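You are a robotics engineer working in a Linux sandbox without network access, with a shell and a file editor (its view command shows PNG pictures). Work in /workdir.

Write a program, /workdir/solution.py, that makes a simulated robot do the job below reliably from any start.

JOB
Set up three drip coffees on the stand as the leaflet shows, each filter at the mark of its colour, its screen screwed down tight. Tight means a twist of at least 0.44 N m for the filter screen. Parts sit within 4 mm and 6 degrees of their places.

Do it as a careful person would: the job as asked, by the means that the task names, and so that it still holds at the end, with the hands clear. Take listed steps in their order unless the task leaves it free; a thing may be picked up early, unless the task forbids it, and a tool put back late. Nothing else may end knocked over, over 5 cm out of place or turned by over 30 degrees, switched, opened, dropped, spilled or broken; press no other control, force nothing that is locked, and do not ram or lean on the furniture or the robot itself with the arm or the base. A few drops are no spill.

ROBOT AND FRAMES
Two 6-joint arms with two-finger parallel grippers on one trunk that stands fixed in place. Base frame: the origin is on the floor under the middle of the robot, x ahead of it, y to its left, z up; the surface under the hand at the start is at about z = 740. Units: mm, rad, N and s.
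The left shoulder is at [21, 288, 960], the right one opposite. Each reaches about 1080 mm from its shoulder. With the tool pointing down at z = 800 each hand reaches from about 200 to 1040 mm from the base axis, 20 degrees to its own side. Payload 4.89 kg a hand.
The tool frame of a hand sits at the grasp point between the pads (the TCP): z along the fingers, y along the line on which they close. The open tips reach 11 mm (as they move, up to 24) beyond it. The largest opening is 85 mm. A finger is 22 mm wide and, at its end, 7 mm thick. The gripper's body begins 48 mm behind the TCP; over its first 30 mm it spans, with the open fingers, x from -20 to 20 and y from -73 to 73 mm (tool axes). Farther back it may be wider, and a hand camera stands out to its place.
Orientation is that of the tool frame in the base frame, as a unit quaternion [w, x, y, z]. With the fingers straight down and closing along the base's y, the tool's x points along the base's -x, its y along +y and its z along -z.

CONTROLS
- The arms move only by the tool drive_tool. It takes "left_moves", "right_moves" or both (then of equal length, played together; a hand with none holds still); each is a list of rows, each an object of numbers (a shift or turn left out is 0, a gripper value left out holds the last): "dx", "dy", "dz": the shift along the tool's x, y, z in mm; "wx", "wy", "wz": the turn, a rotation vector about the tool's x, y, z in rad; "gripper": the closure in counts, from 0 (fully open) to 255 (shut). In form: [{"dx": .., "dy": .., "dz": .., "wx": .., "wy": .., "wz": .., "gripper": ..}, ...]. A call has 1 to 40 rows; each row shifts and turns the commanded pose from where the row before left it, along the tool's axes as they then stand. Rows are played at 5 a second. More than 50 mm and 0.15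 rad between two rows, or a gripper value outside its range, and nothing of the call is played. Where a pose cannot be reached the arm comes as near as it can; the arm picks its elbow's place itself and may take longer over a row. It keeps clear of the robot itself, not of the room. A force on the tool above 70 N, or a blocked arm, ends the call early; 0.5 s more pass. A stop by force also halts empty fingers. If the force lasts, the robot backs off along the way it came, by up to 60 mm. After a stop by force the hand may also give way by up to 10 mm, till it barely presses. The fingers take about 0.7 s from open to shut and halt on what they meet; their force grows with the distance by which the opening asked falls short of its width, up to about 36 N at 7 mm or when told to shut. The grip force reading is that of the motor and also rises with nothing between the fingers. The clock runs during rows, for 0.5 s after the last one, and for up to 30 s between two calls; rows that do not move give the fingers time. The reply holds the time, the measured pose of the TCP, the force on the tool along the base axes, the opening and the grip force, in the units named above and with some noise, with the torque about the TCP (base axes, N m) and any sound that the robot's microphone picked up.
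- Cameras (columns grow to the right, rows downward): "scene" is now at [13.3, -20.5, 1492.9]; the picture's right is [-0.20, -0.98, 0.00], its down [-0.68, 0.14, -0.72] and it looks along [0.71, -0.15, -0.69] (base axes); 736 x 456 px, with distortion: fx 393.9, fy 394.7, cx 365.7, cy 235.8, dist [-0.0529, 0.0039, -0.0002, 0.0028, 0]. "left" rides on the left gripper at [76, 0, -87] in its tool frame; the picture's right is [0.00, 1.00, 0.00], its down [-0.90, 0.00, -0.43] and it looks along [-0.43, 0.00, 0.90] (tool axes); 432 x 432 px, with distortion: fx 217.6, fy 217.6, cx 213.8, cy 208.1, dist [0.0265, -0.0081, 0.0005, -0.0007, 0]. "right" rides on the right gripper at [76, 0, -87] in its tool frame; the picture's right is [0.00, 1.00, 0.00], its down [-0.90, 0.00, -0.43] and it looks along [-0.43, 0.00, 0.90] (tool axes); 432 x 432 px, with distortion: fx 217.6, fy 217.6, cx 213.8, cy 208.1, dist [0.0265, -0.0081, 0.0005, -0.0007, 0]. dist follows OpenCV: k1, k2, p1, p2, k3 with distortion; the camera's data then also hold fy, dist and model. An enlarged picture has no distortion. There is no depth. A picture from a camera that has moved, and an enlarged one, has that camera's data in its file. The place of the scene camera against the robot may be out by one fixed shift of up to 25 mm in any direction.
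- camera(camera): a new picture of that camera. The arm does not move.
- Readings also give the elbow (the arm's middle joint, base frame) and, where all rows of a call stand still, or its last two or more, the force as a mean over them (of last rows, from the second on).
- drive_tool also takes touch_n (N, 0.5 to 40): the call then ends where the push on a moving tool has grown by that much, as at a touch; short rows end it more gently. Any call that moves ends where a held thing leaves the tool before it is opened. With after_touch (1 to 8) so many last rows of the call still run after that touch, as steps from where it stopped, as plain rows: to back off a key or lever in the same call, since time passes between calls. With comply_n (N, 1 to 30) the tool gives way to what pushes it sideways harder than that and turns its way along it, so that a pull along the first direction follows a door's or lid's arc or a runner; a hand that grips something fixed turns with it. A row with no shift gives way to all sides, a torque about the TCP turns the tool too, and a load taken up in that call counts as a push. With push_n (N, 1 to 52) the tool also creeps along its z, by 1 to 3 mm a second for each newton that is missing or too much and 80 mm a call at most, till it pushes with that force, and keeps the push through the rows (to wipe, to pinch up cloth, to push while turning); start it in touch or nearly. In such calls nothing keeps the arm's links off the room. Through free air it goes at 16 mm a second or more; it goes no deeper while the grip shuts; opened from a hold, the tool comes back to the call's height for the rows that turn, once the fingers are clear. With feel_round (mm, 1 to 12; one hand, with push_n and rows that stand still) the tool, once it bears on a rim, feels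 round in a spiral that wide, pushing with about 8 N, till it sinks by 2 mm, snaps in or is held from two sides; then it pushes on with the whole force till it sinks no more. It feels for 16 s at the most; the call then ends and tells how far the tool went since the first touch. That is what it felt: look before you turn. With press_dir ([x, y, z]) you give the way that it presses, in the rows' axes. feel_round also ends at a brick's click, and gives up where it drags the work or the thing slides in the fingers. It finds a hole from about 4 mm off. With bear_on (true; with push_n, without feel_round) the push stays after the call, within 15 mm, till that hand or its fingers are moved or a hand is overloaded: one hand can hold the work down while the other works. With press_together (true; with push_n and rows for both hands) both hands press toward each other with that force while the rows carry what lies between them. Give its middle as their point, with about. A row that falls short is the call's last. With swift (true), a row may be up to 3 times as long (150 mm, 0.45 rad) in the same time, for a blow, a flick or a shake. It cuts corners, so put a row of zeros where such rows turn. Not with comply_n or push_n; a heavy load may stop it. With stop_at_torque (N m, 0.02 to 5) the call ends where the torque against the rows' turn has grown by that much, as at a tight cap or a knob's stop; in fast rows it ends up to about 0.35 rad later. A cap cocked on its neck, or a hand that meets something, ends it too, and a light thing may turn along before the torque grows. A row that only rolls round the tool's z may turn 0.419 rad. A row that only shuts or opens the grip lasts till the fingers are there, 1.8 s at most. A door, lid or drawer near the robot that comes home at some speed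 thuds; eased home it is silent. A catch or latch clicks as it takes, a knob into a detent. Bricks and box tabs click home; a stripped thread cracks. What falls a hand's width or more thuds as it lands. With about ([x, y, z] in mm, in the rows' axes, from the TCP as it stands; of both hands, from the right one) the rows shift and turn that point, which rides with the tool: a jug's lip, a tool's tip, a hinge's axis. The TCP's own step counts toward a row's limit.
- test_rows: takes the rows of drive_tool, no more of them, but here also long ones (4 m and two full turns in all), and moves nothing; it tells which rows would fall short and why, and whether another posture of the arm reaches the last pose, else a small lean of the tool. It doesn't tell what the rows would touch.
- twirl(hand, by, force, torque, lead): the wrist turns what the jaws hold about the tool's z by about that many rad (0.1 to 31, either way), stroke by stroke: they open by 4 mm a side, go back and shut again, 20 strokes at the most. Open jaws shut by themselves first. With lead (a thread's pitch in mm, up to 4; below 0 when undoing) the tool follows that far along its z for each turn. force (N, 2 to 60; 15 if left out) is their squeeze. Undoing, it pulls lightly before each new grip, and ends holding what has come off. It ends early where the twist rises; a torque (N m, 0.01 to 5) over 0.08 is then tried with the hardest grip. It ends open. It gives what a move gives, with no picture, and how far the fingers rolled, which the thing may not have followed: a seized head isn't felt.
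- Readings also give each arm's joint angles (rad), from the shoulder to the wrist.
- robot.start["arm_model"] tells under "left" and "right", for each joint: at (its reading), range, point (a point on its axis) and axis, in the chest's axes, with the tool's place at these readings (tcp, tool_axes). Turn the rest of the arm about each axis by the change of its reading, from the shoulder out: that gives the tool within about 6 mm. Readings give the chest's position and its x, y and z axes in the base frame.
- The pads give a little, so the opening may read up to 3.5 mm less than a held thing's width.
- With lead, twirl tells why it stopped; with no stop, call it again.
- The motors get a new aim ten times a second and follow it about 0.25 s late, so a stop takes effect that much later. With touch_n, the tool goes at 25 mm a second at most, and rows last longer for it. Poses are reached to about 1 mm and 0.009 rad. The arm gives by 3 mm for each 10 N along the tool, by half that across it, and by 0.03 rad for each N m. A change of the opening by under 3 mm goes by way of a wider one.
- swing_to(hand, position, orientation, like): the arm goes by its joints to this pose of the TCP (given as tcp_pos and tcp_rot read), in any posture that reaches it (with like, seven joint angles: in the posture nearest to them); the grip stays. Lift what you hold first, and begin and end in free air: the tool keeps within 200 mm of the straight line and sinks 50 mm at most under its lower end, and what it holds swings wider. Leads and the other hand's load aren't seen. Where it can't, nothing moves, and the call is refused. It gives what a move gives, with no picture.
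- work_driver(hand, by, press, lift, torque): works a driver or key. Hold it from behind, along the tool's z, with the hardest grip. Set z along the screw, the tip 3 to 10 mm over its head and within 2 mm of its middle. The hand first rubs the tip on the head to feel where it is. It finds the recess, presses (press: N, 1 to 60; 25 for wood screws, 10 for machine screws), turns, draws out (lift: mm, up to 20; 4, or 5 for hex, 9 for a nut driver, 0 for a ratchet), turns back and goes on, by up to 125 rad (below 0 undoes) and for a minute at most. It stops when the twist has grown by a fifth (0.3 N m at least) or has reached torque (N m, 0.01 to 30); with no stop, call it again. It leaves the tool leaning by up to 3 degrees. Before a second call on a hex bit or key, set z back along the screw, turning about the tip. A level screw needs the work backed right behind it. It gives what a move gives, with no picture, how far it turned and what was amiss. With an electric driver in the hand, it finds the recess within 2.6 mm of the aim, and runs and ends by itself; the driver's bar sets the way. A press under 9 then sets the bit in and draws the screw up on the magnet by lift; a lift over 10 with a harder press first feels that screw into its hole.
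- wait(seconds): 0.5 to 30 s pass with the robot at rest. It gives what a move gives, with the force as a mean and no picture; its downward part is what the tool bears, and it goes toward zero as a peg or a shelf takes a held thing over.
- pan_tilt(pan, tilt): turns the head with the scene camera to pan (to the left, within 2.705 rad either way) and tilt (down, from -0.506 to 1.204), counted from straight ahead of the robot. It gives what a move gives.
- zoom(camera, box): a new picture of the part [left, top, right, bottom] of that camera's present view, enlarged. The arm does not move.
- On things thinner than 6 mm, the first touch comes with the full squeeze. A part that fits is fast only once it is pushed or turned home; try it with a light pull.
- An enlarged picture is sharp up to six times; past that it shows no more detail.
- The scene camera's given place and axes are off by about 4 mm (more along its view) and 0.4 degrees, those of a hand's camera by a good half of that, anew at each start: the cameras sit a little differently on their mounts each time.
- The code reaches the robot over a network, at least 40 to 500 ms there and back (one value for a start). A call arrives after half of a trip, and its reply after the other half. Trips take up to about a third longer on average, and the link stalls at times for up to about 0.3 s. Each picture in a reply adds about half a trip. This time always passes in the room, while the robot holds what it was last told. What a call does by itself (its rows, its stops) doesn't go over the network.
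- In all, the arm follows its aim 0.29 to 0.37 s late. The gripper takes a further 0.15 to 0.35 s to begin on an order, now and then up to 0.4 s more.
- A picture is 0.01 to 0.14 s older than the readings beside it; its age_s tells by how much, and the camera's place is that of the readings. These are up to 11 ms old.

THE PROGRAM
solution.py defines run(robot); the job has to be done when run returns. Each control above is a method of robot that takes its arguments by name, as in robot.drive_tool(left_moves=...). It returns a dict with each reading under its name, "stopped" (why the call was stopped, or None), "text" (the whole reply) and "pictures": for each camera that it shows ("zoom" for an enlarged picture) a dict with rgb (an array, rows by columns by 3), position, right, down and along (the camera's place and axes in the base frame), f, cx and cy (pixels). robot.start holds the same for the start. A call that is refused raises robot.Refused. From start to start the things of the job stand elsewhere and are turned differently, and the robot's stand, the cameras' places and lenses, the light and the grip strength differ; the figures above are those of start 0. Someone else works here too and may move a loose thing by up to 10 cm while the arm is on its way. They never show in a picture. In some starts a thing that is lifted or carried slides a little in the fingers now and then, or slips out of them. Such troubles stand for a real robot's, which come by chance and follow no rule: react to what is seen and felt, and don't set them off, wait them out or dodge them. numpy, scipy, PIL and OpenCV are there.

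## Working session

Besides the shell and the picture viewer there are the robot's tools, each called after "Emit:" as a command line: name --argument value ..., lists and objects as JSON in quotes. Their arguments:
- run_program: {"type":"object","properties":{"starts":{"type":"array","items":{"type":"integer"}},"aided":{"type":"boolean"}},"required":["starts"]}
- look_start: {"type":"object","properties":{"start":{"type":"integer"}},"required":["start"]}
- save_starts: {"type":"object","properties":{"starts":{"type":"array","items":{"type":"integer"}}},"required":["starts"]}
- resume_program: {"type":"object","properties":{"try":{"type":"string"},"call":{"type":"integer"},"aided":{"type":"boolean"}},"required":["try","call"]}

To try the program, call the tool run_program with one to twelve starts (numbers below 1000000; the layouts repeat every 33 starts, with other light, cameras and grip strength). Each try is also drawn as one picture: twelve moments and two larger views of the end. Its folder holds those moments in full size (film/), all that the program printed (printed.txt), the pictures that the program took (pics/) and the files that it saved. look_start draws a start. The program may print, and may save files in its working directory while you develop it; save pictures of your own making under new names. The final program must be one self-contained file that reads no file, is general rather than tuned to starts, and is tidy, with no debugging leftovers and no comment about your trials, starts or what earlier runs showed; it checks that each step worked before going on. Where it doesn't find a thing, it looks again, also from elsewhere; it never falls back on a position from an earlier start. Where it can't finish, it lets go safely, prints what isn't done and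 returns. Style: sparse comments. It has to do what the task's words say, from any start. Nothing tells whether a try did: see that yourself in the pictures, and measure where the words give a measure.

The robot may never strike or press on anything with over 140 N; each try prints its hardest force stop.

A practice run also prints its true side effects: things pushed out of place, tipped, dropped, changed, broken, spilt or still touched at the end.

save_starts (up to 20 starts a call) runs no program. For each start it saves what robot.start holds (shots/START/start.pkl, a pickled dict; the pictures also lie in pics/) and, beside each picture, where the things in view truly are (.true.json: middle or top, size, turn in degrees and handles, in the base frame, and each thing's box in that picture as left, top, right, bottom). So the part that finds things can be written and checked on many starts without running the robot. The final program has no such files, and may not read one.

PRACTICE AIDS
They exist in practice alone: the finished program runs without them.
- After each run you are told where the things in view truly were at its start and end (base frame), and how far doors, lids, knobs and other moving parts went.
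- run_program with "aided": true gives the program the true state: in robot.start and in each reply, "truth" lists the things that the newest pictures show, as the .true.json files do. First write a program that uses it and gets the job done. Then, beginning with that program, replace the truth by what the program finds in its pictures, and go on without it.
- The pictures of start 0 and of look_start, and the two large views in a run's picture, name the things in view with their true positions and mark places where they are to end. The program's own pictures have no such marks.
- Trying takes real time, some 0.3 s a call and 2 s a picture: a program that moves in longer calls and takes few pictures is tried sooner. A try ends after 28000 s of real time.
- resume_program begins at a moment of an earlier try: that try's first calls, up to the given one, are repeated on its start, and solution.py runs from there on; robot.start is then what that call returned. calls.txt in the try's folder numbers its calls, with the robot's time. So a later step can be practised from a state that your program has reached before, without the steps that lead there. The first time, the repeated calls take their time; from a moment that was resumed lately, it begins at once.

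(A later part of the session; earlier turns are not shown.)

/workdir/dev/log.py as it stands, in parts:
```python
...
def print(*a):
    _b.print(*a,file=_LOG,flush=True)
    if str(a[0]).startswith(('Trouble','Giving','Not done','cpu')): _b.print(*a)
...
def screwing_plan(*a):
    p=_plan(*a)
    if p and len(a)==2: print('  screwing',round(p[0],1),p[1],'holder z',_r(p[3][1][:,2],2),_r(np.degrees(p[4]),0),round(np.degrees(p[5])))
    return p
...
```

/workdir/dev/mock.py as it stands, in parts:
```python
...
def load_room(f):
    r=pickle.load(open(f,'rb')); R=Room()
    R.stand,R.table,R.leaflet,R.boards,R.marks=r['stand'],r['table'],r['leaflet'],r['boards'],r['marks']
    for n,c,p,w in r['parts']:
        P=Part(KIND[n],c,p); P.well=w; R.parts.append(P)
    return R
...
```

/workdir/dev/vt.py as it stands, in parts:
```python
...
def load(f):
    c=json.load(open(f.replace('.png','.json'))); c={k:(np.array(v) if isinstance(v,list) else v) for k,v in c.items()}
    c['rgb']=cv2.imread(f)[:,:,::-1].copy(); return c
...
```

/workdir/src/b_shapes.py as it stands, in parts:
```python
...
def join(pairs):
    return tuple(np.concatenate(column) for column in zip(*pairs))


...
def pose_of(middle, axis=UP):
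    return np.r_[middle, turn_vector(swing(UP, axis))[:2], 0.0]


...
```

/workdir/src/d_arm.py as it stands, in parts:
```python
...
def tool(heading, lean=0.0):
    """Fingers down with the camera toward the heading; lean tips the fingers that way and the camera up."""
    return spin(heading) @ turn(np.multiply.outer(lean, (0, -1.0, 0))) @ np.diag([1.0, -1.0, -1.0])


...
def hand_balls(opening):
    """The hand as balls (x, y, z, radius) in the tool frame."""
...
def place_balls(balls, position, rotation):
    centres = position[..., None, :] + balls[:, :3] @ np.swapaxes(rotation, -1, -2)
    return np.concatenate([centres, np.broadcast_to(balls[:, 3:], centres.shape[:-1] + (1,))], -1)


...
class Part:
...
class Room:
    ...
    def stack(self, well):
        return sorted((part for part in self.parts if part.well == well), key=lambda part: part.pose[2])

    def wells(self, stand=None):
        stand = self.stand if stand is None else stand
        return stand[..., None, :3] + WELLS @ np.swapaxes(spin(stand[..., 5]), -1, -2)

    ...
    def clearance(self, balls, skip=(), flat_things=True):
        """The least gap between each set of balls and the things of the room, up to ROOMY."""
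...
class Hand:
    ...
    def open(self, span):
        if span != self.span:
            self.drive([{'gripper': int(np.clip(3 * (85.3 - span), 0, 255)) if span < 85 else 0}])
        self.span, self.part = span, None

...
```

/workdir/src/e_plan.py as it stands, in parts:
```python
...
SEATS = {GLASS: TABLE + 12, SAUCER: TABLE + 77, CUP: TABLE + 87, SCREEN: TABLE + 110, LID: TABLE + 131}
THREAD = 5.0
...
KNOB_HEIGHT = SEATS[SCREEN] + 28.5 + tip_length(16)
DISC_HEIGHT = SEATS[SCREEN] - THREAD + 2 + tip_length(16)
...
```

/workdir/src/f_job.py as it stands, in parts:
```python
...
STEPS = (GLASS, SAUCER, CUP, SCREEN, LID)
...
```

```bash
cd /workdir && sed -n 16,44p runs/018_start16/log.txt | cut -c1-190; echo; sed -n 36,90p runs/018_start4/log.txt | cut -c1-190; python - <<'E'
import json,glob
for s in range(20):
    T=json.load(open(glob.glob(f'/workdir/shots/{s}/pics/*scene*.true.json')[0]))['things']
    st=[t for t in T if 'stand' in t['name']][0]
    print(s,st['centre'],st['yaw'],len(T),sorted({t['name'] for t in T if not any(k in t['name'] for k in('stand','glass','saucer','cup','lid','screen'))}))
E
```

```text
  156/ 321 #52 PLACE glass [829.5 134.7 784. ] None head 300
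  #56 measure glass 0.74 [830.7 135.  798.6] moved [ 0.5  0.8 -0.7] tilt 1.1 truth d=[ 0.7  0.  -2.4] tilt 1
    held [-11.1  -0.8  28.8] [ 29.6   0.  -49.1] open 53.7
    aim [ 0.37 -0.1 ]
    feel left True short [ 0.4 -0.4  3.2] F [1.1, -0.1, 0.9]
  #66 measure glass 0.77 [830.2 133.3 783.3] moved [ 0.7 -1.4  0.5] tilt 1.2 truth d=[ 1.2 -0.7 -0.7] tilt 0
  187/ 421 #73 stand [846.65 -65.66 752.     0.     0.     4.7 ] ['red', 'gold', 'blue'] table [659.34 -65.35   0.  ] leaflet [ 1.03418e+03 -3.96300e+01  3.00000e-02] boards [[868.59, 249.74
  truth []
  187/ 422 #73 PICK glass [943. 156. 781.] left head 315 lean 20
  #78 measure glass 0.72 [934.4 154.8 779.6] moved [-0.6  0.1 -2.6] tilt 0.7 truth d=[-0.6 -0.2 -4.4] tilt 0
    feel left False short [-0.8  0.1 -0.1] F [0.6, 0.1, -0.5]
  227/ 465 #82 PLACE glass [ 853.8 -159.7  788. ] 2 head 300
  stand [847.22 -65.97 752.     0.     0.     4.7 ] truth d=[0.2 0.  0. ] tilt 0
  #86 measure glass 0.67 [ 855.3 -160.4  815. ] moved [0.  0.2 1.9] tilt 0.3 truth d=[ 0.3  0.6 -3. ] tilt 1
    held [-5.9 -0.1 25.5] [ 19.2  -0.5 -54. ] open 53.4
    aim [-0.21  0.12]
    feel left False short [ 0.3 -0.3  1.7] F [-0.5, 0.4, 1.1]
  #91 measure glass 0.67 [ 852.8 -160.1  814.2] moved [-0.2  0.8 -0.1] tilt 1.0 truth d=[-1.2  1.9 -2.8] tilt 1
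    held [-6.6 -0.3 25.4] [ 20.5  -0.5 -53.5] open 53.4
    aim [-0.24 -0.23]
    feel left True short [ 0.1 -0.4  6.6] F [0.0, 0.7, 0.2]
  #96 measure glass 0.79 [ 853.3 -160.5  789.6] moved [-0.7 -0.4  0.8] tilt 5.8 truth d=[ 0.3 -0.5 -0.4] tilt 5
Trouble: the glass does not sit right
  257/ 566 #103 stand [847.22 -65.97 752.     0.     0.     4.7 ] ['red', 'gold', 'blue'] table [659.34 -65.52   0.  ] leaflet [ 1.0342e+03 -3.9740e+01  3.0000e-02] boards [[865.4, 250.61, -
  truth []
  257/ 567 #103 PICK glass [1047.  281.  781.] left head 330 lean 30
  #107 measure glass 0.75 [1048.8  281.8  775.4] moved [ 6.4 -0.7 -3.9] tilt 0.8 truth d=[ 0.8 -0.2 -0.6] tilt 0
    feel left False short [ 0.   0.  -0.5] F [-0.2, 0.0, 0.7]
  295/ 625 #111 PLACE glass [ 853.7 -160.1  788. ] 2 head 300

  232/ 463 #93 PICK gold saucer [879. 184. 755.] left head 315 lean 20
  #98 measure gold saucer 0.91 [872.7 182.8 758. ] moved [-0.3  0.3 -0.9] tilt 0.3 truth d=[-0.3 -0.2  1. ] tilt 0
    aim [0.25 0.02]
    feel left False short [-0.3  0.2  0. ] F [-0.3, 0.3, 1.1]
  260/ 501 #104 PLACE gold saucer [ 833.6 -120.6  826.5] 1 head 300
  #106 measure glass 0.75 [ 833.3 -120.4  787.5] moved [-0.3  0.2 -0.5] tilt 0.7 truth d=[ 0.3 -0.4 -0.5] tilt 0
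  #108 measure gold saucer 0.86 [ 834.4 -121.3  845.1] moved [ 0.5 -0.6 -2. ] tilt 2.1 truth d=[-0.6 -0.3  0.1] tilt 2
    held [-3.2 -0.1 14.6] [ 19.9   1.8 -53.7] open 77.9
    aim [-0.1  -0.33]
    feel left True short [0.5 0.  5.1] F [0.4, 0.5, 1.9]
  #117 measure gold saucer 0.82 [ 833.6 -119.4  824.7] moved [-0.4  0.6 -2.7] tilt 16.3 truth d=[ 0.6  0.6 -2.3] tilt 0
Trouble: the gold saucer does not sit right
  287/ 612 #123 stand [ 825.06 -119.85  752.      0.      0.      4.71] ['red', 'gold', 'blue'] table [ 609.34 -116.71    0.  ] leaflet [ 1.00079e+03 -1.53040e+02 -1.00000e-02] boards [[814.
  truth [('blue filter lid', [674.0, -330.0, 763.0], 13)]
  287/ 612 #123 PICK red saucer [991. 230. 755.] left head 330 lean 20
  #127 measure red saucer 0.88 [994.4 231.  750. ] moved [ 0.1  0.1 -2.2] tilt 1.8 truth d=[-0.6  0.   1. ] tilt 0
    aim [0.47 0.3 ]
    feel left False short [-0.1  0.6 -0.5] F [0.3, 0.3, -0.4]
  330/ 680 #136 PLACE red saucer [832.8 -25.4 826.5] 0 head 300
  #138 measure glass 0.76 [833.  -25.7 787.4] moved [ 0.2 -0.3 -0.6] tilt 1.5 truth d=[-0.  -0.7 -0.6] tilt 0
  #140 measure red saucer 0.82 [832.7 -26.7 848.2] moved [-0.2 -0.3 -0.1] tilt 1.5 truth d=[-0.3  0.3  0.2] tilt 2
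    held [-3.   0.4 13.1] [ 20.8  -0.3 -53.4] open 79.2
    aim [ 0.27 -0.1 ]
    feel left True short [0.1 0.  5.6] F [-0.5, -0.5, 0.8]
  #147 measure red saucer 0.88 [832.6 -25.2 827.1] moved [-0.3  0.4  0. ] tilt 1.7 truth d=[-0.4 -0.2  0.1] tilt 0
  348/ 729 #147 PICK blue saucer [742. 210. 755.] right head 75 lean 10
  #152 measure blue saucer 0.91 [738.5 208.5 757.7] moved [ 0.2 -0.2  0.5] tilt 0.2 truth d=[ 0.5 -0.5  0.7] tilt 0
    aim [-0.15 -0.86]
    feel right False short [ 0.  -0.5  0.5] F [-1.2, 0.4, 0.1]
  379/ 780 #161 PLACE blue saucer [ 833.5 -212.8  826.5] 2 head 45
    #162 ['heard: thud']
    #162 STOP stopped in row 10 (right hand): the held thing left the tool; the commanded pose is now the measured one
Trouble: the right hand was stopped on its way
  389/ 825 #169 stand [ 825.06 -119.85  752.      0.      0.      4.71] ['red', 'gold', 'blue'] table [ 609.18 -116.73    0.  ] leaflet [ 1.00064e+03 -1.53060e+02 -1.00000e-02] boards [[814.
  truth [('blue filter lid', [674.0, -330.0, 763.0], 13)]
  389/ 825 #169 PICK blue saucer [750. 139. 755.] right head 75 lean 0
  #172 measure blue saucer 0.90 [746.8 138.1 757.4] moved [ 0.1 -0.5  0.1] tilt 0.0 truth d=[0.8 0.1 0.4] tilt 0
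    aim [0.01 0.36]
    feel right False short [-0.3 -0.2 -0.3] F [-0.5, -0.4, 0.1]
  428/ 870 #181 PLACE blue saucer [ 833.5 -212.8  826.5] 2 head 45
  #183 measure glass 0.77 [ 833.5 -212.5  788. ] moved [-0.1  0.3  0. ] tilt 1.7 truth d=[ 0.5  0.5 -0. ] tilt 0
  #185 measure blue saucer 0.81 [ 833.5 -213.1  848. ] moved [0.7 0.  0.1] tilt 0.1 truth d=[ 0.5 -0.1  0. ] tilt 0
    held [0.3 0.5 9.8] [  0.2  -0.1 -57.3] open 79.5
    aim [-0.08  0.05]
    feel right True short [ 0.  -0.1  5.1] F [0.3, -0.2, 1.7]
  #190 measure blue saucer 0.91 [ 832.8 -212.8  826.7] moved [-0.7 -0.1  0. ] tilt 0.4 truth d=[-0.2 -0.8 -0.3] tilt 0
Trouble: no free way for the gold saucer
  452/ 936 #196 stand [ 825.06 -119.85  752.      0.      0.      4.71] ['red', 'gold', 'blue'] table [ 592.76 -116.37    0.  ] leaflet [ 1.00042e+03 -1.52960e+02 -1.00000e-02] boards [[814.
  truth [('blue filter lid', [674.0, -330.0, 763.0], 13)]
  452/ 936 #196 PICK gold saucer [ 923. -133.  755.] right head 45 lean 0
  #199 measure gold saucer 0.00 [ 904.9 -141.4  753.9] moved [-17.8  -8.1  -1.4] tilt 31.7 truth d=[ 71.9 -21.4 -73.1] tilt 0
Trouble: the gold saucer is not where it was
  482/ 990 #205 stand [ 825.06 -119.85  752.      0.      0.      4.71] ['red', 'gold', 'blue'] table [ 592.83 -116.43    0.  ] leaflet [ 1.0005e+03 -1.5295e+02 -1.0000e-02] boards [[814.9, 
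  truth [('blue filter lid', [674.0, -330.0, 763.0], 13)]
  482/ 991 #205 PICK gold cup [ 925. -213.  770.] right head 210 lean 0
0 [817.0, -193.0, 752.0] 0.0 16 []
1 [827.0, -67.0, 752.0] 39.0 16 []
2 [825.0, -170.0, 752.0] -90.0 16 []
3 [825.0, -70.0, 752.0] -90.0 16 []
4 [825.0, -120.0, 752.0] -90.0 16 []
5 [796.0, -75.0, 752.0] 137.0 16 []
6 [825.0, -70.0, 752.0] -90.0 16 []
7 [875.0, -70.0, 752.0] -90.0 16 []
8 [825.0, -120.0, 752.0] -90.0 16 []
9 [875.0, -70.0, 752.0] -90.0 16 []
10 [860.0, -46.0, 752.0] -165.0 16 []
11 [825.0, -120.0, 752.0] -90.0 16 []
12 [875.0, -70.0, 752.0] -90.0 16 []
13 [784.0, -104.0, 752.0] -13.0 16 []
14 [825.0, -120.0, 752.0] -90.0 16 []
15 [825.0, -70.0, 752.0] -90.0 16 []
16 [883.0, -71.0, 752.0] -91.0 16 []
17 [825.0, -120.0, 752.0] -90.0 16 []
18 [875.0, -70.0, 752.0] -90.0 16 []
19 [825.0, -70.0, 752.0] -90.0 16 []
```

```bash
cd /workdir && grep -h "Trouble-no" runs/021_start*/log.txt | cut -c1-420; grep -n "tw " runs/021_start7/log.txt | head -12 | cut -c1-200; cat dev/tw.py; python dev/tw.py 2>&1 | tail -40 | cut -c1-220
```

```text
Trouble-no base z 871.7 870.9 25/17 40/36 40/38 42/33 39/34 38/33 39/35 48/32 48/32 54/38 48/41 48/45 46/47 45/44 43/44 37/42 44/51 45/46 52/54 53/55 266.0 254.0 F 47 54 [-8.8, -3.1, 51.9] [0.06, 0.19, 0.54] 16.8 26.4 None
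Trouble-no tilt y+2 z 871.4 870.7 39/24 43/41 43/48 48/51 47/48 44/53 46/49 48/46 50/47 52/56 51/51 53/51 253.0 253.0 F 48 54 [-5.6, -6.9, 52.5] [-0.13, -0.03, 0.54] 16.5 26.7 None
Trouble-no tilt x+2 z 871.8 870.7 42/29 43/41 45/42 50/50 48/52 43/48 46/47 47/57 37/47 48/51 50/52 43/47 253.0 253.0 F 47 53 [-9.0, -4.3, 52.9] [0.07, 0.1, 0.45] 17.1 26.0 None
Trouble-no tilt y-2.5 off5 z 871.7 871.1 40/25 44/36 45/46 49/51 45/48 42/53 46/54 41/49 42/52 50/52 51/48 47/54 252.0 252.0 F 49 54 [-5.1, -7.7, 54.1] [0.0, 0.76, 0.47] 16.4 27.3 None
Trouble-no tilt y+2.5 off-5 z 871.8 870.8 22/16 41/33 47/46 54/51 69/65 62/65 49/61 47/58 53/53 61/59 65/64 66/67 253.0 252.0 F 46 54 [-3.5, -6.6, 51.9] [-0.19, 0.01, 0.68] 16.3 26.6 None
Trouble-no tilt xy off-4 z 873.5 870.8 36/26 53/37 58/59 56/60 56/59 47/55 44/50 41/47 45/45 44/49 53/59 60/62 252.0 252.0 F 44 53 [-7.4, -4.0, 51.5] [0.02, -0.49, 0.63] 16.4 26.0 None
Trouble-no 63 N z 871.3 871.0 32/25 42/40 42/40 39/42 45/46 44/46 40/48 36/42 39/44 39/40 47/43 48/49 252.0 252.0 F 48 51 [-7.5, -7.5, 49.5] [-0.06, 0.36, 0.52] 16.4 26.6 None
Trouble-no base z 871.5 870.9 35/22 41/38 43/41 45/49 44/42 45/48 41/47 39/45 39/44 42/51 51/44 49/51 252.0 252.0 F 46 53 [-6.4, -7.7, 52.9] [-0.05, 0.39, 0.52] 16.0 26.5 None
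Trouble-no base z 871.4 870.7 31/21 39/32 46/41 43/41 39/46 35/40 33/42 36/42 41/36 40/40 45/45 46/45 54/53 42/42 42/36 43/36 40/32 40/32 39/30 45/34 -285.0 -297.0 F 49 53 [-5.2, -8.1, 53.1] [0.07, 0.18, 0.47] 16.3 30.3 None
Trouble-no tilt y+2 z 871.8 870.7 21/15 34/31 40/31 37/35 47/36 51/38 46/43 49/43 42/49 51/46 44/45 53/50 -297.0 -297.0 F 50 52 [-5.4, -7.7, 49.5] [0.07, -0.07, 0.56] 16.0 30.8 None
Trouble-no tilt x+2 z 871.8 870.7 30/23 32/32 39/40 35/38 44/45 52/51 47/51 46/47 46/46 39/46 38/44 38/43 -297.0 -298.0 F 49 54 [-5.2, -1.9, 50.7] [0.25, 0.12, 0.4] 16.3 30.8 None
Trouble-no tilt y-2.5 off5 z 872.0 871.0 31/24 29/24 29/34 36/38 46/47 45/51 44/48 48/47 45/47 42/47 42/46 44/40 -298.0 -298.0 F 48 53 [-6.0, -4.1, 52.8] [-0.19, 0.58, 0.43] 16.0 30.5 None
Trouble-no tilt y+2.5 off-5 z 875.3 870.7 44/27 60/56 64/57 57/66 74/74 74/76 75/80 71/76 80/80 91/88 81/87 75/77 -298.0 -300.0 F 45 53 [-10.5, -0.7, 52.6] [-0.02, -0.04, 0.8] 16.4 31.0 None
Trouble-no tilt xy off-4 z 872.0 870.7 39/37 42/42 48/46 53/49 46/51 53/52 52/60 55/60 50/59 54/55 47/53 48/50 -300.0 -300.0 F 50 53 [-6.7, 1.3, 51.5] [0.47, -0.34, 0.49] 16.2 31.3 None
Trouble-no 63 N z 871.7 870.9 37/29 34/36 32/31 30/37 33/39 44/42 50/50 41/50 43/46 38/44 39/41 35/41 -300.0 -299.0 F 50 53 [-2.9, -5.1, 49.7] [0.04, 0.38, 0.38] 15.8 30.8 None
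Trouble-no base z 871.4 870.9 26/25 26/27 30/29 32/32 35/36 44/43 52/50 41/49 40/46 38/43 39/43 39/40 -300.0 -299.0 F 49 53 [-3.1, -7.5, 51.6] [-0.03, 0.45, 0.42] 16.1 31.5 None
65:    tw False 0.05 -0.02 [-1.0, -2.9, 1.5] [885.7, -70.2, 900.3] 15.7 ([('cup', -160.0), ('een', 122.0)], 188)
67:    tw False 0.05 -0.01 [-0.4, -2.8, 6.8] [885.2, -70.2, 899.5] 16.1 ([('cup', -160.0), ('een', 161.0)], 196)
69:    tw False 0.03 -0.02 [1.0, -3.8, 2.6] [885.1, -69.9, 897.0] 15.5 ([('cup', -160.0), ('een', -160.0)], 201)
72:    tw True -0.08 0.1 [0.3, -1.2, 0.5] [884.9, -70.4, 898.1] 15.7 ([('cup', -160.0), ('een', 105.0)], 207)
77:    tw False -0.03 0.01 [-5.2, -2.4, 39.5] [884.3, -69.2, 871.4] 15.6 ([('cup', -161.0), ('een', 105.0)], 220)
78:    tw False 0.25 -0.15 [-7.4, -3.2, 46.9] [884.5, -69.2, 871.3] 15.6 ([('cup', -161.0), ('een', 103.0)], 221)
79:    tw False 0.4 -0.33 [-8.2, -1.8, 50.6] [884.6, -69.1, 871.3] 15.6 ([('cup', -161.0), ('een', 100.0)], 222)
80:    tw False 0.4 -0.35 [-4.6, -3.5, 51.9] [884.6, -69.1, 871.2] 15.6 ([('cup', -161.0), ('een', 98.0)], 223)
81:    tw False 0.42 -0.3 [-7.3, -3.0, 51.6] [885.1, -69.1, 871.0] 15.6 ([('cup', -162.0), ('een', 96.0)], 224)
82:    tw False 0.39 -0.32 [-5.6, -4.1, 51.3] [884.9, -69.3, 871.0] 15.6 ([('cup', -162.0), ('een', 96.0)], 225)
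83:    tw False 0.38 -0.3 [-4.6, -3.1, 51.5] [885.2, -69.4, 871.0] 15.6 ([('cup', -162.0), ('een', 95.0)], 226)
84:    tw False 0.4 -0.32 [-4.7, -4.2, 50.9] [885.3, -69.6, 871.0] 15.3 ([('cup', -162.0), ('een', 94.0)], 227)
import re,sys
for f in sys.argv[1:]:
    print('==',f); cur=[]
    def flush():
        global cur
        if len(cur)>1: print('   F%.0f'%cur[-1][2],' '.join('%.0f'%(100*(a-b)/2) for a,b,_,_ in cur[1:]),'| diff %.2f'%(sum(a+b for a,b,_,_ in cur)/len(cur)),cur[0][3],cur[-1][3])
        cur=[]
    for l in open(f):
        m=re.match(r'\s+tw (\w+) (\S+) (\S+) \[\S+ \S+ (\S+)\] \[.*?\] \S+ (.*)',l)
        if m and float(m[4])>25: cur.append((float(m[2]),float(m[3]),float(m[4]),m[5]))
        else:
            flush()
            if 'TIGHTEN' in l or 'screwing' in l and 'Not' not in l or 'get tight' in l: print(l.rstrip()[:100])
```

```bash
cd /workdir && sed -n 26,58p runs/018_start0/log.txt | cut -c1-260; ls runs/018_start0/pics | head -80 | tr '\n' ' '; cat dev/vt.py
```

```text
  167/ 334 #67 PICK glass [907.  96. 782.] left head 30 lean 10
  #71 measure glass 0.74 [906.9  97.6 782.8] moved [ 0.  -0.2 -0.7] tilt 0.4 truth d=[-1.1 -0.4 -1.2] tilt 0
    feel left False short [-1.2 -1.  -0.3] F [0.3, -0.2, 0.6]
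  182/ 363 #75 PLACE glass [ 722.2 -185.   788. ] 0 head 15
    #76 STOP stopped in row 12 (left hand): the held thing left the tool; the commanded pose is now the measured one
Trouble: the left hand was stopped on its way
  192/ 419 #83 stand [ 816.21 -193.34  752.      0.      0.      0.  ] ['red', 'gold', 'blue'] table [ 608.28 -121.73    0.  ] leaflet [ 1.02018e+03 -1.56210e+02  1.60000e-01] boards [[798.26, 202.12, -0.1], [818.28, -441.73, 0.0]] missing [('glass', 'tint')] 
  truth [('red drip saucer', [673.0, 215.0, 756.0], 20), ('milk glass', [750.0, -17.0, 766.0], 87), ('blue filter cup', [949.0, -348.0, 772.0], 17)]
Trouble: a glass is missing
  283/ 581 #111 stand [ 816.21 -193.34  752.      0.      0.      0.  ] ['red', 'gold', 'blue'] table [ 608.28 -121.94    0.  ] leaflet [ 1.01991e+03 -1.56310e+02  1.60000e-01] boards [[798.05, 201.81, -0.1], [818.3, -441.65, 0.0]] missing [('glass', 'tint')] 
  truth [('red drip saucer', [673.0, 215.0, 756.0], 20), ('milk glass', [750.0, -17.0, 766.0], 87), ('blue filter cup', [949.0, -348.0, 772.0], 17)]
Trouble: a glass is missing
  371/ 787 #141 stand [ 816.21 -193.34  752.      0.      0.      0.  ] ['red', 'gold', 'blue'] table [ 608.27 -121.79    0.  ] leaflet [ 1.02032e+03 -1.56250e+02  1.60000e-01] boards [[798.09, 202.7, -0.1], [818.29, -441.56, 0.0]] missing [('glass', 'tint')] 
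  truth [('red drip saucer', [673.0, 215.0, 756.0], 20), ('milk glass', [750.0, -17.0, 766.0], 87), ('blue filter cup', [949.0, -348.0, 772.0], 17)]
Trouble: a glass is missing
  455/ 951 #169 stand [ 816.21 -193.34  752.      0.      0.      0.  ] ['red', 'gold', 'blue'] table [ 608.29 -121.77    0.  ] leaflet [ 1.02019e+03 -1.56210e+02  1.60000e-01] boards [[797.63, 194.22, -0.09], [818.31, -441.6, 0.0]] missing [('glass', 'tint')]
  truth [('red drip saucer', [673.0, 215.0, 756.0], 20), ('milk glass', [750.0, -17.0, 766.0], 87), ('blue filter cup', [949.0, -348.0, 772.0], 17)]
Trouble: a glass is missing
  540/1085 #197 stand [ 816.21 -193.34  752.      0.      0.      0.  ] ['red', 'gold', 'blue'] table [ 608.29 -121.76    0.  ] leaflet [ 1.0198e+03 -1.5635e+02  1.6000e-01] boards [[798.32, 201.44, -0.1], [818.29, -441.72, 0.0]] missing [('glass', 'tint')] sh
  truth [('red drip saucer', [673.0, 215.0, 756.0], 20), ('milk glass', [750.0, -17.0, 766.0], 87), ('blue filter cup', [949.0, -348.0, 772.0], 17)]
Trouble: a glass is missing
  626/1217 #226 stand [ 816.21 -193.34  752.      0.      0.      0.  ] ['red', 'gold', 'blue'] table [ 608.25 -121.78    0.  ] leaflet [ 1.02027e+03 -1.56060e+02  1.60000e-01] boards [[797.37, 194.17, -0.09], [818.28, -441.7, 0.0]] missing [('glass', 'tint')]
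  truth [('red drip saucer', [673.0, 215.0, 756.0], 20), ('milk glass', [750.0, -17.0, 766.0], 87), ('blue filter cup', [949.0, -348.0, 772.0], 17)]
Trouble: a glass is missing
  714/1327 #255 stand [ 816.21 -193.34  752.      0.      0.      0.  ] ['red', 'gold', 'blue'] table [ 608.26 -121.68    0.  ] leaflet [ 1.02019e+03 -1.56220e+02  1.60000e-01] boards [[797.45, 194.35, -0.1], [818.28, -441.68, 0.0]] missing [('glass', 'tint')]
  truth [('red drip saucer', [673.0, 215.0, 756.0], 20), ('milk glass', [750.0, -17.0, 766.0], 87), ('blue filter cup', [949.0, -348.0, 772.0], 17)]
Trouble: a glass is missing
  795/1425 #281 stand [ 816.21 -193.34  752.      0.      0.      0.  ] ['red', 'gold', 'blue'] table [ 608.3  -121.89    0.  ] leaflet [ 1.01991e+03 -1.56300e+02  1.60000e-01] boards [[797.5, 194.36, -0.1], [818.28, -441.74, 0.0]] missing [('glass', 'tint')] 
  truth [('red drip saucer', [673.0, 215.0, 756.0], 20), ('milk glass', [750.0, -17.0, 766.0], 87), ('blue filter cup', [949.0, -348.0, 772.0], 17)]
  830/1458 #290 PICK glass [726.  -7. 781.] right head 330 lean 0
  #295 measure glass 0.44 [736.7 -11.5 779.8] moved [-9.2 -2.4  0.9] tilt 18.1 truth d=[-13.3   5.5  13.8] tilt 87
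    feel right False short [0.1 0.9 0.8] F [0.8, -0.4, 0.1]
Trouble: the fingers missed the glass
000_left.json 000_left.png 000_right.json 000_right.png 000_scene.json 000_scene.png 005_zoom.json 005_zoom.png 006_zoom.json 006_zoom.png 007_zoom.json 007_zoom.png 008_zoom.json 008_zoom.png 011_zoom.json 011_zoom.png 015_zoom.json 015_zoom.png 017_zoom.json 017_zoom.png 021_zoom.json 021_zoom.png 025_zoom.json 025_zoom.png 028_zoom.json 028_zoom.png 030_zoom.json 030_zoom.png 033_zoom.json 033_zoom.png 039_zoom.json 039_zoom.png 040_zoom.json 040_zoom.png 048_zoom.json 048_zoom.png 050_zoom.json 050_zoom.png 062_zoom.json 062_zoom.png 067_zoom.json 067_zoom.png 068_zoom.json 068_zoom.png 076_zoom.json 076_zoom.png 078_zoom.json 078_zoom.png 084_zoom.json 084_zoom.png 087_zoom.json 087_zoom.png 088_zoom.json 088_zoom.png 099_zoom.json 099_zoom.png 100_zoom.json 100_zoom.png 101_zoom.json 101_zoom.png 102_zoom.json 102_zoom.png 105_zoom.json 105_zoom.png 107_zoom.json 107_zoom.png 111_zoom.json 111_zoom.png 113_zoom.json 113_zoom.png 118_zoom.json 118_zoom.png 120_zoom.json 120_zoom.png 125_zoom.json 125_zoom.png 129_zoom.json 129_zoom.png 132_zoom.json 132_zoom.png import sys,pickle,json,time,glob
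sys.path.insert(0,'/workdir')
from solution import *
import solution as S
KIND={'glass':GLASS,'saucer':SAUCER,'cup':CUP,'screen':SCREEN,'lid':LID}
def kind(name):
    sh=KIND.get(name.split()[-1]); c=name.split()[0]
    return sh,(c if c in COLOURS else 'tint')
def load(f):
    c=json.load(open(f.replace('.png','.json'))); c={k:(np.array(v) if isinstance(v,list) else v) for k,v in c.items()}
    c['rgb']=cv2.imread(f)[:,:,::-1].copy(); return c
def draw(pic,items,s=2,edges=False):
    im=np.clip(pic.shot,0,255).astype(np.uint8)[:,:,::-1].copy()
    if edges:
        e=np.round(pic.edges).astype(int); im[e[:,1],e[:,0]]=(255,0,255)
    im=cv2.resize(im,None,fx=s,fy=s,interpolation=cv2.INTER_CUBIC)
    for shape,pose,label in items:
        _,(fr,),(pts,_,_,_)=next(shape.views(pic.eye,pose[None]))
        for p in (pic.project(pose[:3]+pts@fr.T)+.5)*s-.5: cv2.circle(im,(int(round(p[0])),int(round(p[1]))),1,(0,255,0),-1)
        p=pic.project(pose[:3])*s; cv2.putText(im,label,(int(p[0]),int(p[1])),0,.45,(0,255,255),1)
    return im
_P=Picture
def Picture(shot,*a):
    p=_P(shot,*a); p.shot=shot['rgb']; return p
```

```bash
cd /workdir && python - <<'E'
import re,glob
for f in sorted(glob.glob('runs/0[12]*_start*/log.txt')+glob.glob('runs/017_start3/printed.txt')):
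    seq=[]
    def flush():
        global seq
        if seq: print(f[5:16],' '.join(seq)[:520])
        seq=[]
    for l in open(f):
        if 'TIGHTEN' in l or 'PICK' in l: flush()
        m=re.match(r"\s+tw (\w+) (\S+) (\S+) \[\S+ \S+ (\S+)\] \[.*?\] \S+ \(\[(.*)\]",l)
        if m:
            y=dict(re.findall(r"'(\w+)', (\S+?)\)",m[5]))
            rel=(float(y['een'])-float(y['cup']))%360 if len(y)==2 else -1
            t=(float(m[2])-float(m[3]))/2
            seq.append(('%d:%d'%(rel,round(100*t)) if float(m[4])>25 else '[%d%s]'%(rel,'!' if m[1]=='True' else '')))
    flush()
E
```

```text
018_start1/ [243] [282] [321] [225!] 225:2 223:22 220:36 219:46 217:52 215:52 214:51 214:45 214:45 214:45 214:42 214:40 214:40 214:44 214:47 214:49 214:45 214:46 214:44 214:42 214:40 213:-4 213:29 214:34 214:36 214:43 213:49 213:54 213:52
018_start11 [186] [226] [265] [154!] 154:11 152:26 149:34 147:40 146:40 145:38 145:36 145:34 145:31 145:32 145:36 144:45 143:46 144:45 143:44 143:42 143:38 143:38 143:33 143:40 143:42 143:-6 143:26 143:34 143:38 143:44 143:46 143:45 143:42 143:40 143:38 143:38 143:44 143:48 142:50 142:51 142:45 142:41 142:40 142:36 142:38 142:48 142:-6 142:20 142:32 142:38 142:43 142:46 142:44 142:42 142:44 142:36 142:40 142:41 142:48 142:52 141:53 142:50 141:45 142:44 142:42 142:37 142:40
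018_start11 [141!] 141:-5 142:26 141:33 141:36 141:42 141:44 141:42 141:44 141:36 141:34 141:34 141:37 141:45 141:46 141:45 141:44 141:42 141:36 141:34 141:34 141:40 141:-9 142:29 141:40 141:42 141:52 141:48 141:47 141:45 141:40 141:40 141:40 141:42 141:47 140:49 140:50 140:50 140:49 140:46 141:43 141:41 141:48 140:-4 141:26 141:36 141:40 140:44 140:48 140:45 140:44 140:45 140:38 140:44 140:44 140:48 140:48 140:49 140:48 140:44 140:44 140:42 140:33 140:40
018_start11 [141!] 141:-6 140:15 141:32 141:35 141:43 141:42 141:40 141:37 141:40 141:34 141:34 141:36 141:41 141:43 141:42 141:38 141:36 141:40 141:34 141:32 141:42 140:-6 140:19 141:31 141:36 141:40 141:44 140:47 141:44 141:40 141:40 141:40 141:39 141:44 140:50 140:52 140:46 140:45 141:38 141:34 141:36 141:41 140:-6 141:27 141:32 140:38 140:40 140:46 140:44 140:45 140:43 140:40 140:40 140:40 140:44 140:50 140:50 140:48 140:45 140:41 140:35 140:32 140:41
018_start11 [141!] 141:-6 140:16 140:26 140:36 141:38 141:38 141:40 141:42 141:38 141:36 141:33 141:30 141:43 141:44 141:44 141:45 141:41 141:38 141:35 141:34 141:36 141:-7 140:20 141:30 141:36 141:40 141:42 141:40 141:44 141:41 141:36 141:35 141:36 141:44 140:52 140:48 140:48 140:49 140:44 141:37 141:41 141:45 140:-7 141:14 141:28 140:41 140:42 140:46 140:44 140:43 140:44 140:36 140:38 140:38 140:38 140:46 140:51 140:48 140:44 140:44 140:38 140:36 140:38
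018_start11 [141!] 141:-6 140:19 140:25 140:32 141:38 141:42 141:43 141:42 141:40 141:36 141:30 141:34 141:42 141:43 141:44 141:45 141:41 141:36 141:30 140:22 140:34 141:-1 140:19 140:32 141:34 141:42 141:46 141:43 141:42 141:41 141:38 141:38 141:39 141:41 141:46 140:48 140:49 141:44 141:40 141:39 141:36 141:39 140:-1 140:22 140:28 141:40 141:42 141:42 141:46 140:46 141:42 141:40 141:37 141:37 141:44 140:48 140:50 140:50 140:46 141:42 141:38 141:36 141:45
018_start16 [351] [30] [73] [336!] 336:6 333:24 331:38 328:40 327:48 327:42 326:40 326:38 326:34 326:37 326:45 325:48 325:48 325:44 325:40 324:38 324:34 324:29 324:40 324:43 324:48 325:4 324:30 325:43 324:52 323:53 323:50 323:49 324:43 324:43 324:43 324:42 323:43 323:46 323:54 323:54
018_start2/ [300] [339] [20] [284!] 283:-3 283:24 280:32 279:34 278:31 278:35 278:32 278:38 276:42 275:48 274:49 273:44 273:45 273:46 274:39 274:46 274:40 274:40 274:42 273:50 273:50 273:-4 273:38 273:40 273:40 273:39 273:40 273:42 273:42 273:41 273:46 272:52 272:58
018_start7/ [318] [359] [37] [301!] 301:1 299:23 297:36 294:40 293:38 293:35 293:28 293:39 291:44 290:48 290:45 290:42 290:40 290:41 290:38 290:32 290:37 290:42 290:46 290:45 290:48 290:6 290:45 290:50 289:48 289:44 289:42 288:38 288:41 288:41 289:44 289:51 289:52 289:47 289:45 288:40 288:40 288:41 289:47 289:52 289:50 289:51 289:6 288:41 289:46 289:48 289:46 289:42 289:40 289:37 289:43 289:49 289:50 289:46 289:48 289:45 289:43 289:43 289:44 289:46 289:51 289:51 289:52
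018_start7/ [289!] 288:8 289:36 288:40 288:40 288:36 289:31 289:36 289:37 288:38 288:45 288:45 288:44 288:42 288:44 288:39 288:38 289:40 288:38 288:44 288:45 288:44 288:-2 288:42 288:50 288:46 288:48 288:45 288:40 288:40 288:42 288:46 288:52 288:48 288:52 288:48 288:46 288:43 288:44 288:47 288:50 288:50 288:50 288:6 288:45 287:50 287:48 287:44 287:46 287:43 288:37 288:40 287:45 287:52 287:47 287:48 287:48 287:45 287:44 287:44 287:48 287:53 287:52 287:52
018_start7/ [288!] 288:4 287:38 288:45 288:44 288:42 288:36 288:35 288:35 288:34 288:41 288:46 288:45 288:43 288:45 288:40 288:37 288:37 288:39 288:40 288:48 288:48 288:2 288:44 288:50 287:50 287:50 288:45 288:40 288:40 288:40 288:44 288:52 287:50 287:50 288:48 288:42 288:44 288:46 288:47 288:52 287:54 287:54
018_start8/ [56] [97] [136] [52!] 52:-4 50:0 46:6 43:8 40:15 37:23 36:30 34:32 32:39 31:43 29:44 28:45 28:45 28:42 28:38 28:36 28:33 28:36 28:36 28:45 28:43 27:-4 28:32 27:38 27:42 27:48 27:44 27:40 27:35 27:34 27:38 27:44 27:48 26:50 26:51 26:46 26:44 26:45 26:40 26:44 26:47 25:54 26:1 25:31 25:38 26:49 26:45 26:46 26:40 26:36 26:35 26:40 26:48 26:46 26:48 26:46 26:45 26:44 26:41 26:38 26:44 26:43 26:47
018_start8/ [25!] 25:1 26:27 25:38 25:44 25:46 25:40 25:40 25:38 25:34 25:36 25:38 25:45 25:46 25:44 25:44 25:42 25:39 25:34 25:34 25:42 25:47 25:0 26:26 25:36 25:42 25:45 25:44 25:40 25:42 25:39 25:36 25:38 25:45 25:46 25:46 25:45 25:46 25:42 25:40 25:38 25:56 25:56
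018_start8/ [223] [262] [302] [216!] 216:0 213:2 209:9 206:15 203:22 200:28 198:32 195:36 193:42 192:38 192:34 192:30 192:34 192:37 190:44 189:48 187:50 184:50 184:46 184:42 184:43 184:4 184:40 183:39 183:42 183:36 183:36 183:40 183:44 183:41 183:47 183:46 183:45 183:46 183:40 183:40 183:41 183:46 184:46 184:49 184:49 184:50 184:2 183:34 184:40 184:38 184:40 184:36 184:39 184:42 184:48 184:50 184:48 184:45 184:46 184:39 184:40 184:43 184:45 184:44 184:48 183:54 183:50
018_start8/ [184!] 184:4 183:36 184:40 184:29 184:30 184:34 184:28 184:40 184:42 183:42 184:38 183:42 183:35 184:35 184:37 184:33 184:33 184:41 184:40 184:44 183:39 184:5 183:41 184:45 184:43 184:40 184:41 184:40 184:38 184:42 184:49 184:54 184:52
018_start9/ [47] [87] [126] [29!] 29:2 27:26 25:38 22:42 20:50 18:55 18:55
021_start7/ [282] [321] [0] [265!] 266:-2 264:20 261:36 259:38 258:36 258:36 257:34 256:36 256:39 255:39 254:45 253:43 254:45 254:45 254:44 254:42 253:38 253:46 253:44 253:52 254:52 253:-1 253:30 254:41 254:44 253:48 253:47 253:48 253:46 253:46 253:48 253:53 253:50 253:52 253:2 253:34 253:40 253:43 253:49 253:48 253:44 253:45 253:51 253:41 253:48 253:50 253:44 252:2 253:30 253:39 253:44 253:48 253:45 253:46 253:48 253:44 253:45 253:50 252:48 252:50 253:-3 253:20 253:38 252:48 252:54 253:68 252:64 252:55 252:54 252:54 252:62 25
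021_start8/ [92] [131] [175] [76!] [75!] 75:6 72:26 70:34 68:42 66:42 65:42 65:36 65:37 65:38 65:38 65:40 65:44 64:44 63:52 64:42 64:38 63:38 64:35 64:35 63:34 63:38 63:-7 64:16 64:31 63:34 64:34 63:40 63:43 63:43 62:44 62:44 63:48 63:44 63:50 63:0 63:26 63:32 63:39 63:36 63:44 63:51 62:49 62:46 62:46 62:42 62:41 62:40 62:2 63:27 63:26 63:32 62:36 62:46 62:47 62:45 62:47 62:45 62:43 62:42 62:40 62:-2 63:36 62:58 63:60 63:62 62:74 62:74 61:78 61:74 61:81 60:90 60:85 60:76 60:4 61:38 61:42 61:46 61:50 61:48 61:52 60:55 60:58 60:
```

```bash
cd /workdir && cat > dev/m3.py <<'E'
import sys; sys.path.insert(0,'/workdir/dev')
from mock import *
R=load_room('runs/018_start4/room.pkl')
def built(room,stand):
    f=copy.copy(room); f.stand=stand; f.parts=[]
    for w,p in enumerate(room.wells(stand)):
        for sh in STEPS[:4]:
            P=Part(sh,'tint',pose_of(np.r_[p[:2],SEATS[sh]+sh.height/2])); P.well=w; f.parts.append(P)
    return f
t=time.time(); n=0
for y in (-180,-120,-60,0):
  print('y',y)
  for x in (720,760,800,840,880):
    row=[]
    for yaw in range(-90,90,10):
        f=built(R,np.array([x,y,752,0,0,np.radians(yaw)]))
        c=[(screwing_plan(f,w) or [99])[0] for w in range(3)]; n+=3
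        row.append('%2.0f'%max(c) if max(c)<99 else ' .')
    print(x,' '.join(row))
print((time.time()-t)/n)
E
python dev/m3.py
```

```text
y -180
720 14  .  .  .  .  .  . 23 21 21 15 15 14 15 15 14 15 15
760 15  .  .  .  .  .  .  . 29 21 16 15 14 15 15 14 15 15
800  .  .  .  .  .  .  .  .  .  . 18 16 15 15 15 15 15 15
840  .  .  .  .  .  .  .  .  .  .  .  .  .  . 19 16 15 16
880  .  .  .  .  .  .  .  .  .  .  .  .  .  .  .  .  .  .
y -120
720 14 15 16  .  .  .  . 22 22 21 15 15 14 15 15 14 15 15
760 14 15 18  .  .  .  . 24 22 22 16 15 15 15 15 14 15 15
800 14  .  .  .  .  .  .  . 33 26 21 20 19 17 16 15 15 15
840 16  .  .  .  .  .  .  .  .  .  .  .  .  .  .  . 21 16
880  .  .  .  .  .  .  .  .  .  .  .  .  .  .  .  .  .  .
y -60
720 14 15 15  .  .  .  . 23 22 20 16 15 14 15 15 14 15 15
760 14 15 15 16  .  .  . 24 23 22 17 16 16 16 15 15 15 15
800 14 16 16  .  .  .  .  .  .  .  .  .  .  .  . 16 15 15
840 16 19  .  .  .  .  .  .  .  .  .  .  .  .  .  . 20 16
880  .  .  .  .  .  .  .  .  .  .  .  .  .  .  .  .  .  .
y 0
720 14 15 15 14 15 16 16 15 16 21 16 16 16 15 15 14 15 15
760 14 15 15 14  .  .  . 25 28 28 24 24  .  .  . 14 15 15
800 15 16 16 16  .  .  .  .  .  .  .  .  .  .  . 15 15 15
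840 20 20 20  .  .  .  .  .  .  .  .  .  .  .  .  . 17 17
880  .  .  .  .  .  .  .  .  .  .  .  .  .  .  .  .  .  .
0.15160656174023945
```

```bash
cd /workdir && cp -r src /tmp/src_before && cat > dev/m4.py <<'E'
import sys; sys.path.insert(0,'/workdir/dev')
from mock import *
R=load_room('runs/018_start4/room.pkl')
def built(room,stand):
    f=copy.copy(room); f.stand=stand; f.parts=[]
    for w,p in enumerate(room.wells(stand)):
        for sh in STEPS[:4]:
            P=Part(sh,'tint',pose_of(np.r_[p[:2],SEATS[sh]+sh.height/2])); P.well=w; f.parts.append(P)
    return f
f=built(R,np.array([760,-60,752,0,0,np.radians(-90)]))
H=np.radians(np.arange(-60,61,5))
print('           ',' '.join('%3d'%h for h in np.degrees(H)))
for op in (72,66):
 for hh,dep in ((860,5),(860,11),(865,5),(865,11)):
  for lean in (-55,-62,-70,-78):
    rot=tool(H+np.pi,np.radians(lean)); c=f.stack(1)[2].pose
    stops=np.r_[c[:2],hh]-np.multiply.outer((dep,35,70),rot[...,2])
    gap=f.clearance(place_balls(hand_balls(op),stops,np.array([rot]*3)),f.stack(1)[2:]).min(0)
    b=place_balls(hand_balls(56),stops[0,12],rot[12]); f.other_arm=b
    T=np.radians(np.arange(0,360,10)); pl=np.array([[np.r_[c[:2],z]]*36 for z in (DISC_HEIGHT,KNOB_HEIGHT-THREAD)])
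    g=f.clearance(place_balls(hand_balls(20),pl,np.array([tool(T)]*2)),f.stack(1)[2:]); f.other_arm=b[:0]
    print(op,hh,'%2d'%dep,lean,' '.join('%3d'%x if x>-9 else '  .' for x in gap),'| turner deep>2: %d  high>8: %d'%((g[0]>2).sum()*10,(g[1]>8).sum()*10),'best %.0f'%g[0].max())
E
python dev/m4.py
```

```text
            -59 -55 -50 -45 -40 -35 -29 -25 -20 -14 -10  -5   0   5  10  14  20  25  29  35  40  45  50  55  59
72 860  5 -55   0   1  -5  -6  -8  -8  -8  -8  -7  -2   2   8   9   8   2  -2  -7  -8  -8  -8  -8  -6  -5   1   0 | turner deep>2: 0  high>8: 0 best -2
72 860  5 -62  -5  -6   .   .   .   .   .   .  -7  -2   3   8   9   8   3  -2  -7   .   .   .   .   .   .  -6  -5 | turner deep>2: 0  high>8: 180 best 1
72 860  5 -70   .   .   .   .   .   .   .   .  -6  -1   2   7  10   7   2  -1  -6   .   .   .   .   .   .   .   . | turner deep>2: 190  high>8: 220 best 4
72 860  5 -78   .   .   .   .   .   .   .   .  -6  -3   2   8  11   8   2  -3  -6   .   .   .   .   .   .   .   . | turner deep>2: 360  high>8: 360 best 5
72 860 11 -55   2   0  -6  -6  -4  -4  -4  -4  -4   0   6  10  12  10   6   0  -4  -4  -4  -4  -4  -6  -6   0   2 | turner deep>2: 0  high>8: 0 best -4
72 860 11 -62  -5  -5   .   .   .   .   .   .  -5   0   7  10  12  10   7   0  -5   .   .   .   .   .   .  -5  -5 | turner deep>2: 0  high>8: 180 best 0
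72 860 11 -70   .   .   .   .   .   .   .   .  -4   1   6  11  12  11   6   1  -4   .   .   .   .   .   .   .   . | turner deep>2: 230  high>8: 360 best 4
72 860 11 -78   .   .   .   .   .   .   .   .  -5   0   6  12  12  12   6   0  -5   .   .   .   .   .   .   .   . | turner deep>2: 360  high>8: 360 best 10
72 865  5 -55   4   3  -1  -4  -4  -3  -3  -3  -3  -1   3   9  12   9   3  -1  -3  -3  -3  -3  -4  -4  -1   3   4 | turner deep>2: 0  high>8: 0 best -5
72 865  5 -62  -2  -1  -8  -8  -8  -8  -8  -8  -7  -2   3   9  12   9   3  -2  -7  -8  -8  -8  -8  -8  -8  -1  -2 | turner deep>2: 0  high>8: 0 best -1
72 865  5 -70  -8  -8   .   .   .   .   .   .  -6  -1   4   9  13   9   4  -1  -6   .   .   .   .   .   .  -8  -8 | turner deep>2: 0  high>8: 80 best -0
72 865  5 -78   .   .   .   .   .   .   .   .  -6  -1   3   9  13   9   3  -1  -6   .   .   .   .   .   .   .   . | turner deep>2: 180  high>8: 360 best 4
72 865 11 -55   6   1  -1  -1  -1   0  -1   0   0   2   7  12  16  12   7   2   0   0  -1   0  -1  -1  -1   1   6 | turner deep>2: 0  high>8: 0 best -7
72 865 11 -62   0  -3   .   .  -5  -5  -5  -5  -4   0   7  12  16  12   7   0  -4  -5  -5  -5  -5   .   .  -3   0 | turner deep>2: 0  high>8: 0 best -3
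72 865 11 -70  -8  -8   .   .   .   .   .   .  -4   1   8  12  16  12   8   1  -4   .   .   .   .   .   .  -8  -8 | turner deep>2: 0  high>8: 60 best 0
72 865 11 -78   .   .   .   .   .   .   .   .  -4   1   7  12  16  12   7   1  -4   .   .   .   .   .   .   .   . | turner deep>2: 180  high>8: 360 best 7
66 860  5 -55   1   1  -4  -5  -7   .   .  -8  -5   0   4   8   8   8   4   0  -5  -8   .   .  -7  -5  -4   1   1 | turner deep>2: 0  high>8: 0 best -2
66 860  5 -62  -5  -7  -7  -7   .   .   .  -8  -4   0   5   8   8   8   5   0  -4  -8   .   .   .  -7  -7  -7  -5 | turner deep>2: 0  high>8: 180 best 1
66 860  5 -70   .   .   .   .   .   .   .  -8  -4   0   3   8   9   8   3   0  -4  -8   .   .   .   .   .   .   . | turner deep>2: 190  high>8: 220 best 4
66 860  5 -78   .   .   .   .   .   .   .  -8  -5   0   4   9  10   9   4   0  -5  -8   .   .   .   .   .   .   . | turner deep>2: 360  high>8: 360 best 5
66 860 11 -55   1   0  -5  -7  -5  -5  -5  -5  -3   1   7  11  11  11   7   1  -3  -5  -5  -5  -5  -7  -5   0   1 | turner deep>2: 0  high>8: 0 best -4
66 860 11 -62  -5  -5  -8   .   .   .   .  -8  -3   2   8  11  11  11   8   2  -3  -8   .   .   .   .  -8  -5  -5 | turner deep>2: 0  high>8: 180 best 0
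66 860 11 -70   .   .   .   .   .   .   .  -8  -2   2   7  11  11  11   7   2  -2  -8   .   .   .   .   .   .   . | turner deep>2: 230  high>8: 360 best 4
66 860 11 -78   .   .   .   .   .   .   .  -7  -3   1   7  11  11  11   7   1  -3  -7   .   .   .   .   .   .   . | turner deep>2: 360  high>8: 360 best 10
66 865  5 -55   5   2  -1  -3  -4  -4  -4  -4  -3   0   4  10  13  10   4   0  -3  -4  -4  -4  -4  -3  -1   2   5 | turner deep>2: 0  high>8: 0 best -5
66 865  5 -62  -1  -2  -7  -7  -8  -8  -8  -8  -4   0   5  11  13  11   5   0  -4  -8  -8  -8  -8  -7  -7  -2  -1 | turner deep>2: 0  high>8: 0 best -1
66 865  5 -70   .   .   .   .   .   .   .  -8  -4   0   5  10  14  10   5   0  -4  -8   .   .   .   .   .   .   . | turner deep>2: 0  high>8: 80 best -0
66 865  5 -78   .   .   .   .   .   .   .  -8  -4   0   5  10  15  10   5   0  -4  -8   .   .   .   .   .   .   . | turner deep>2: 180  high>8: 360 best 4
66 865 11 -55   6   1  -2  -2  -1   0   0   0   0   3   8  14  16  14   8   3   0   0   0   0  -1  -2  -2   1   6 | turner deep>2: 0  high>8: 0 best -7
66 865 11 -62   0  -2  -8  -8  -6  -6  -6  -6  -3   2   8  14  16  14   8   2  -3  -6  -6  -6  -6  -8  -8  -2   0 | turner deep>2: 0  high>8: 0 best -3
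66 865 11 -70   .   .   .   .   .   .   .  -8  -2   3   9  14  16  14   9   3  -2  -8   .   .   .   .   .   .   . | turner deep>2: 0  high>8: 60 best 0
66 865 11 -78   .   .   .   .   .   .   .  -7  -2   3   8  14  16  14   8   3  -2  -7   .   .   .   .   .   .   . | turner deep>2: 180  high>8: 360 best 7
```

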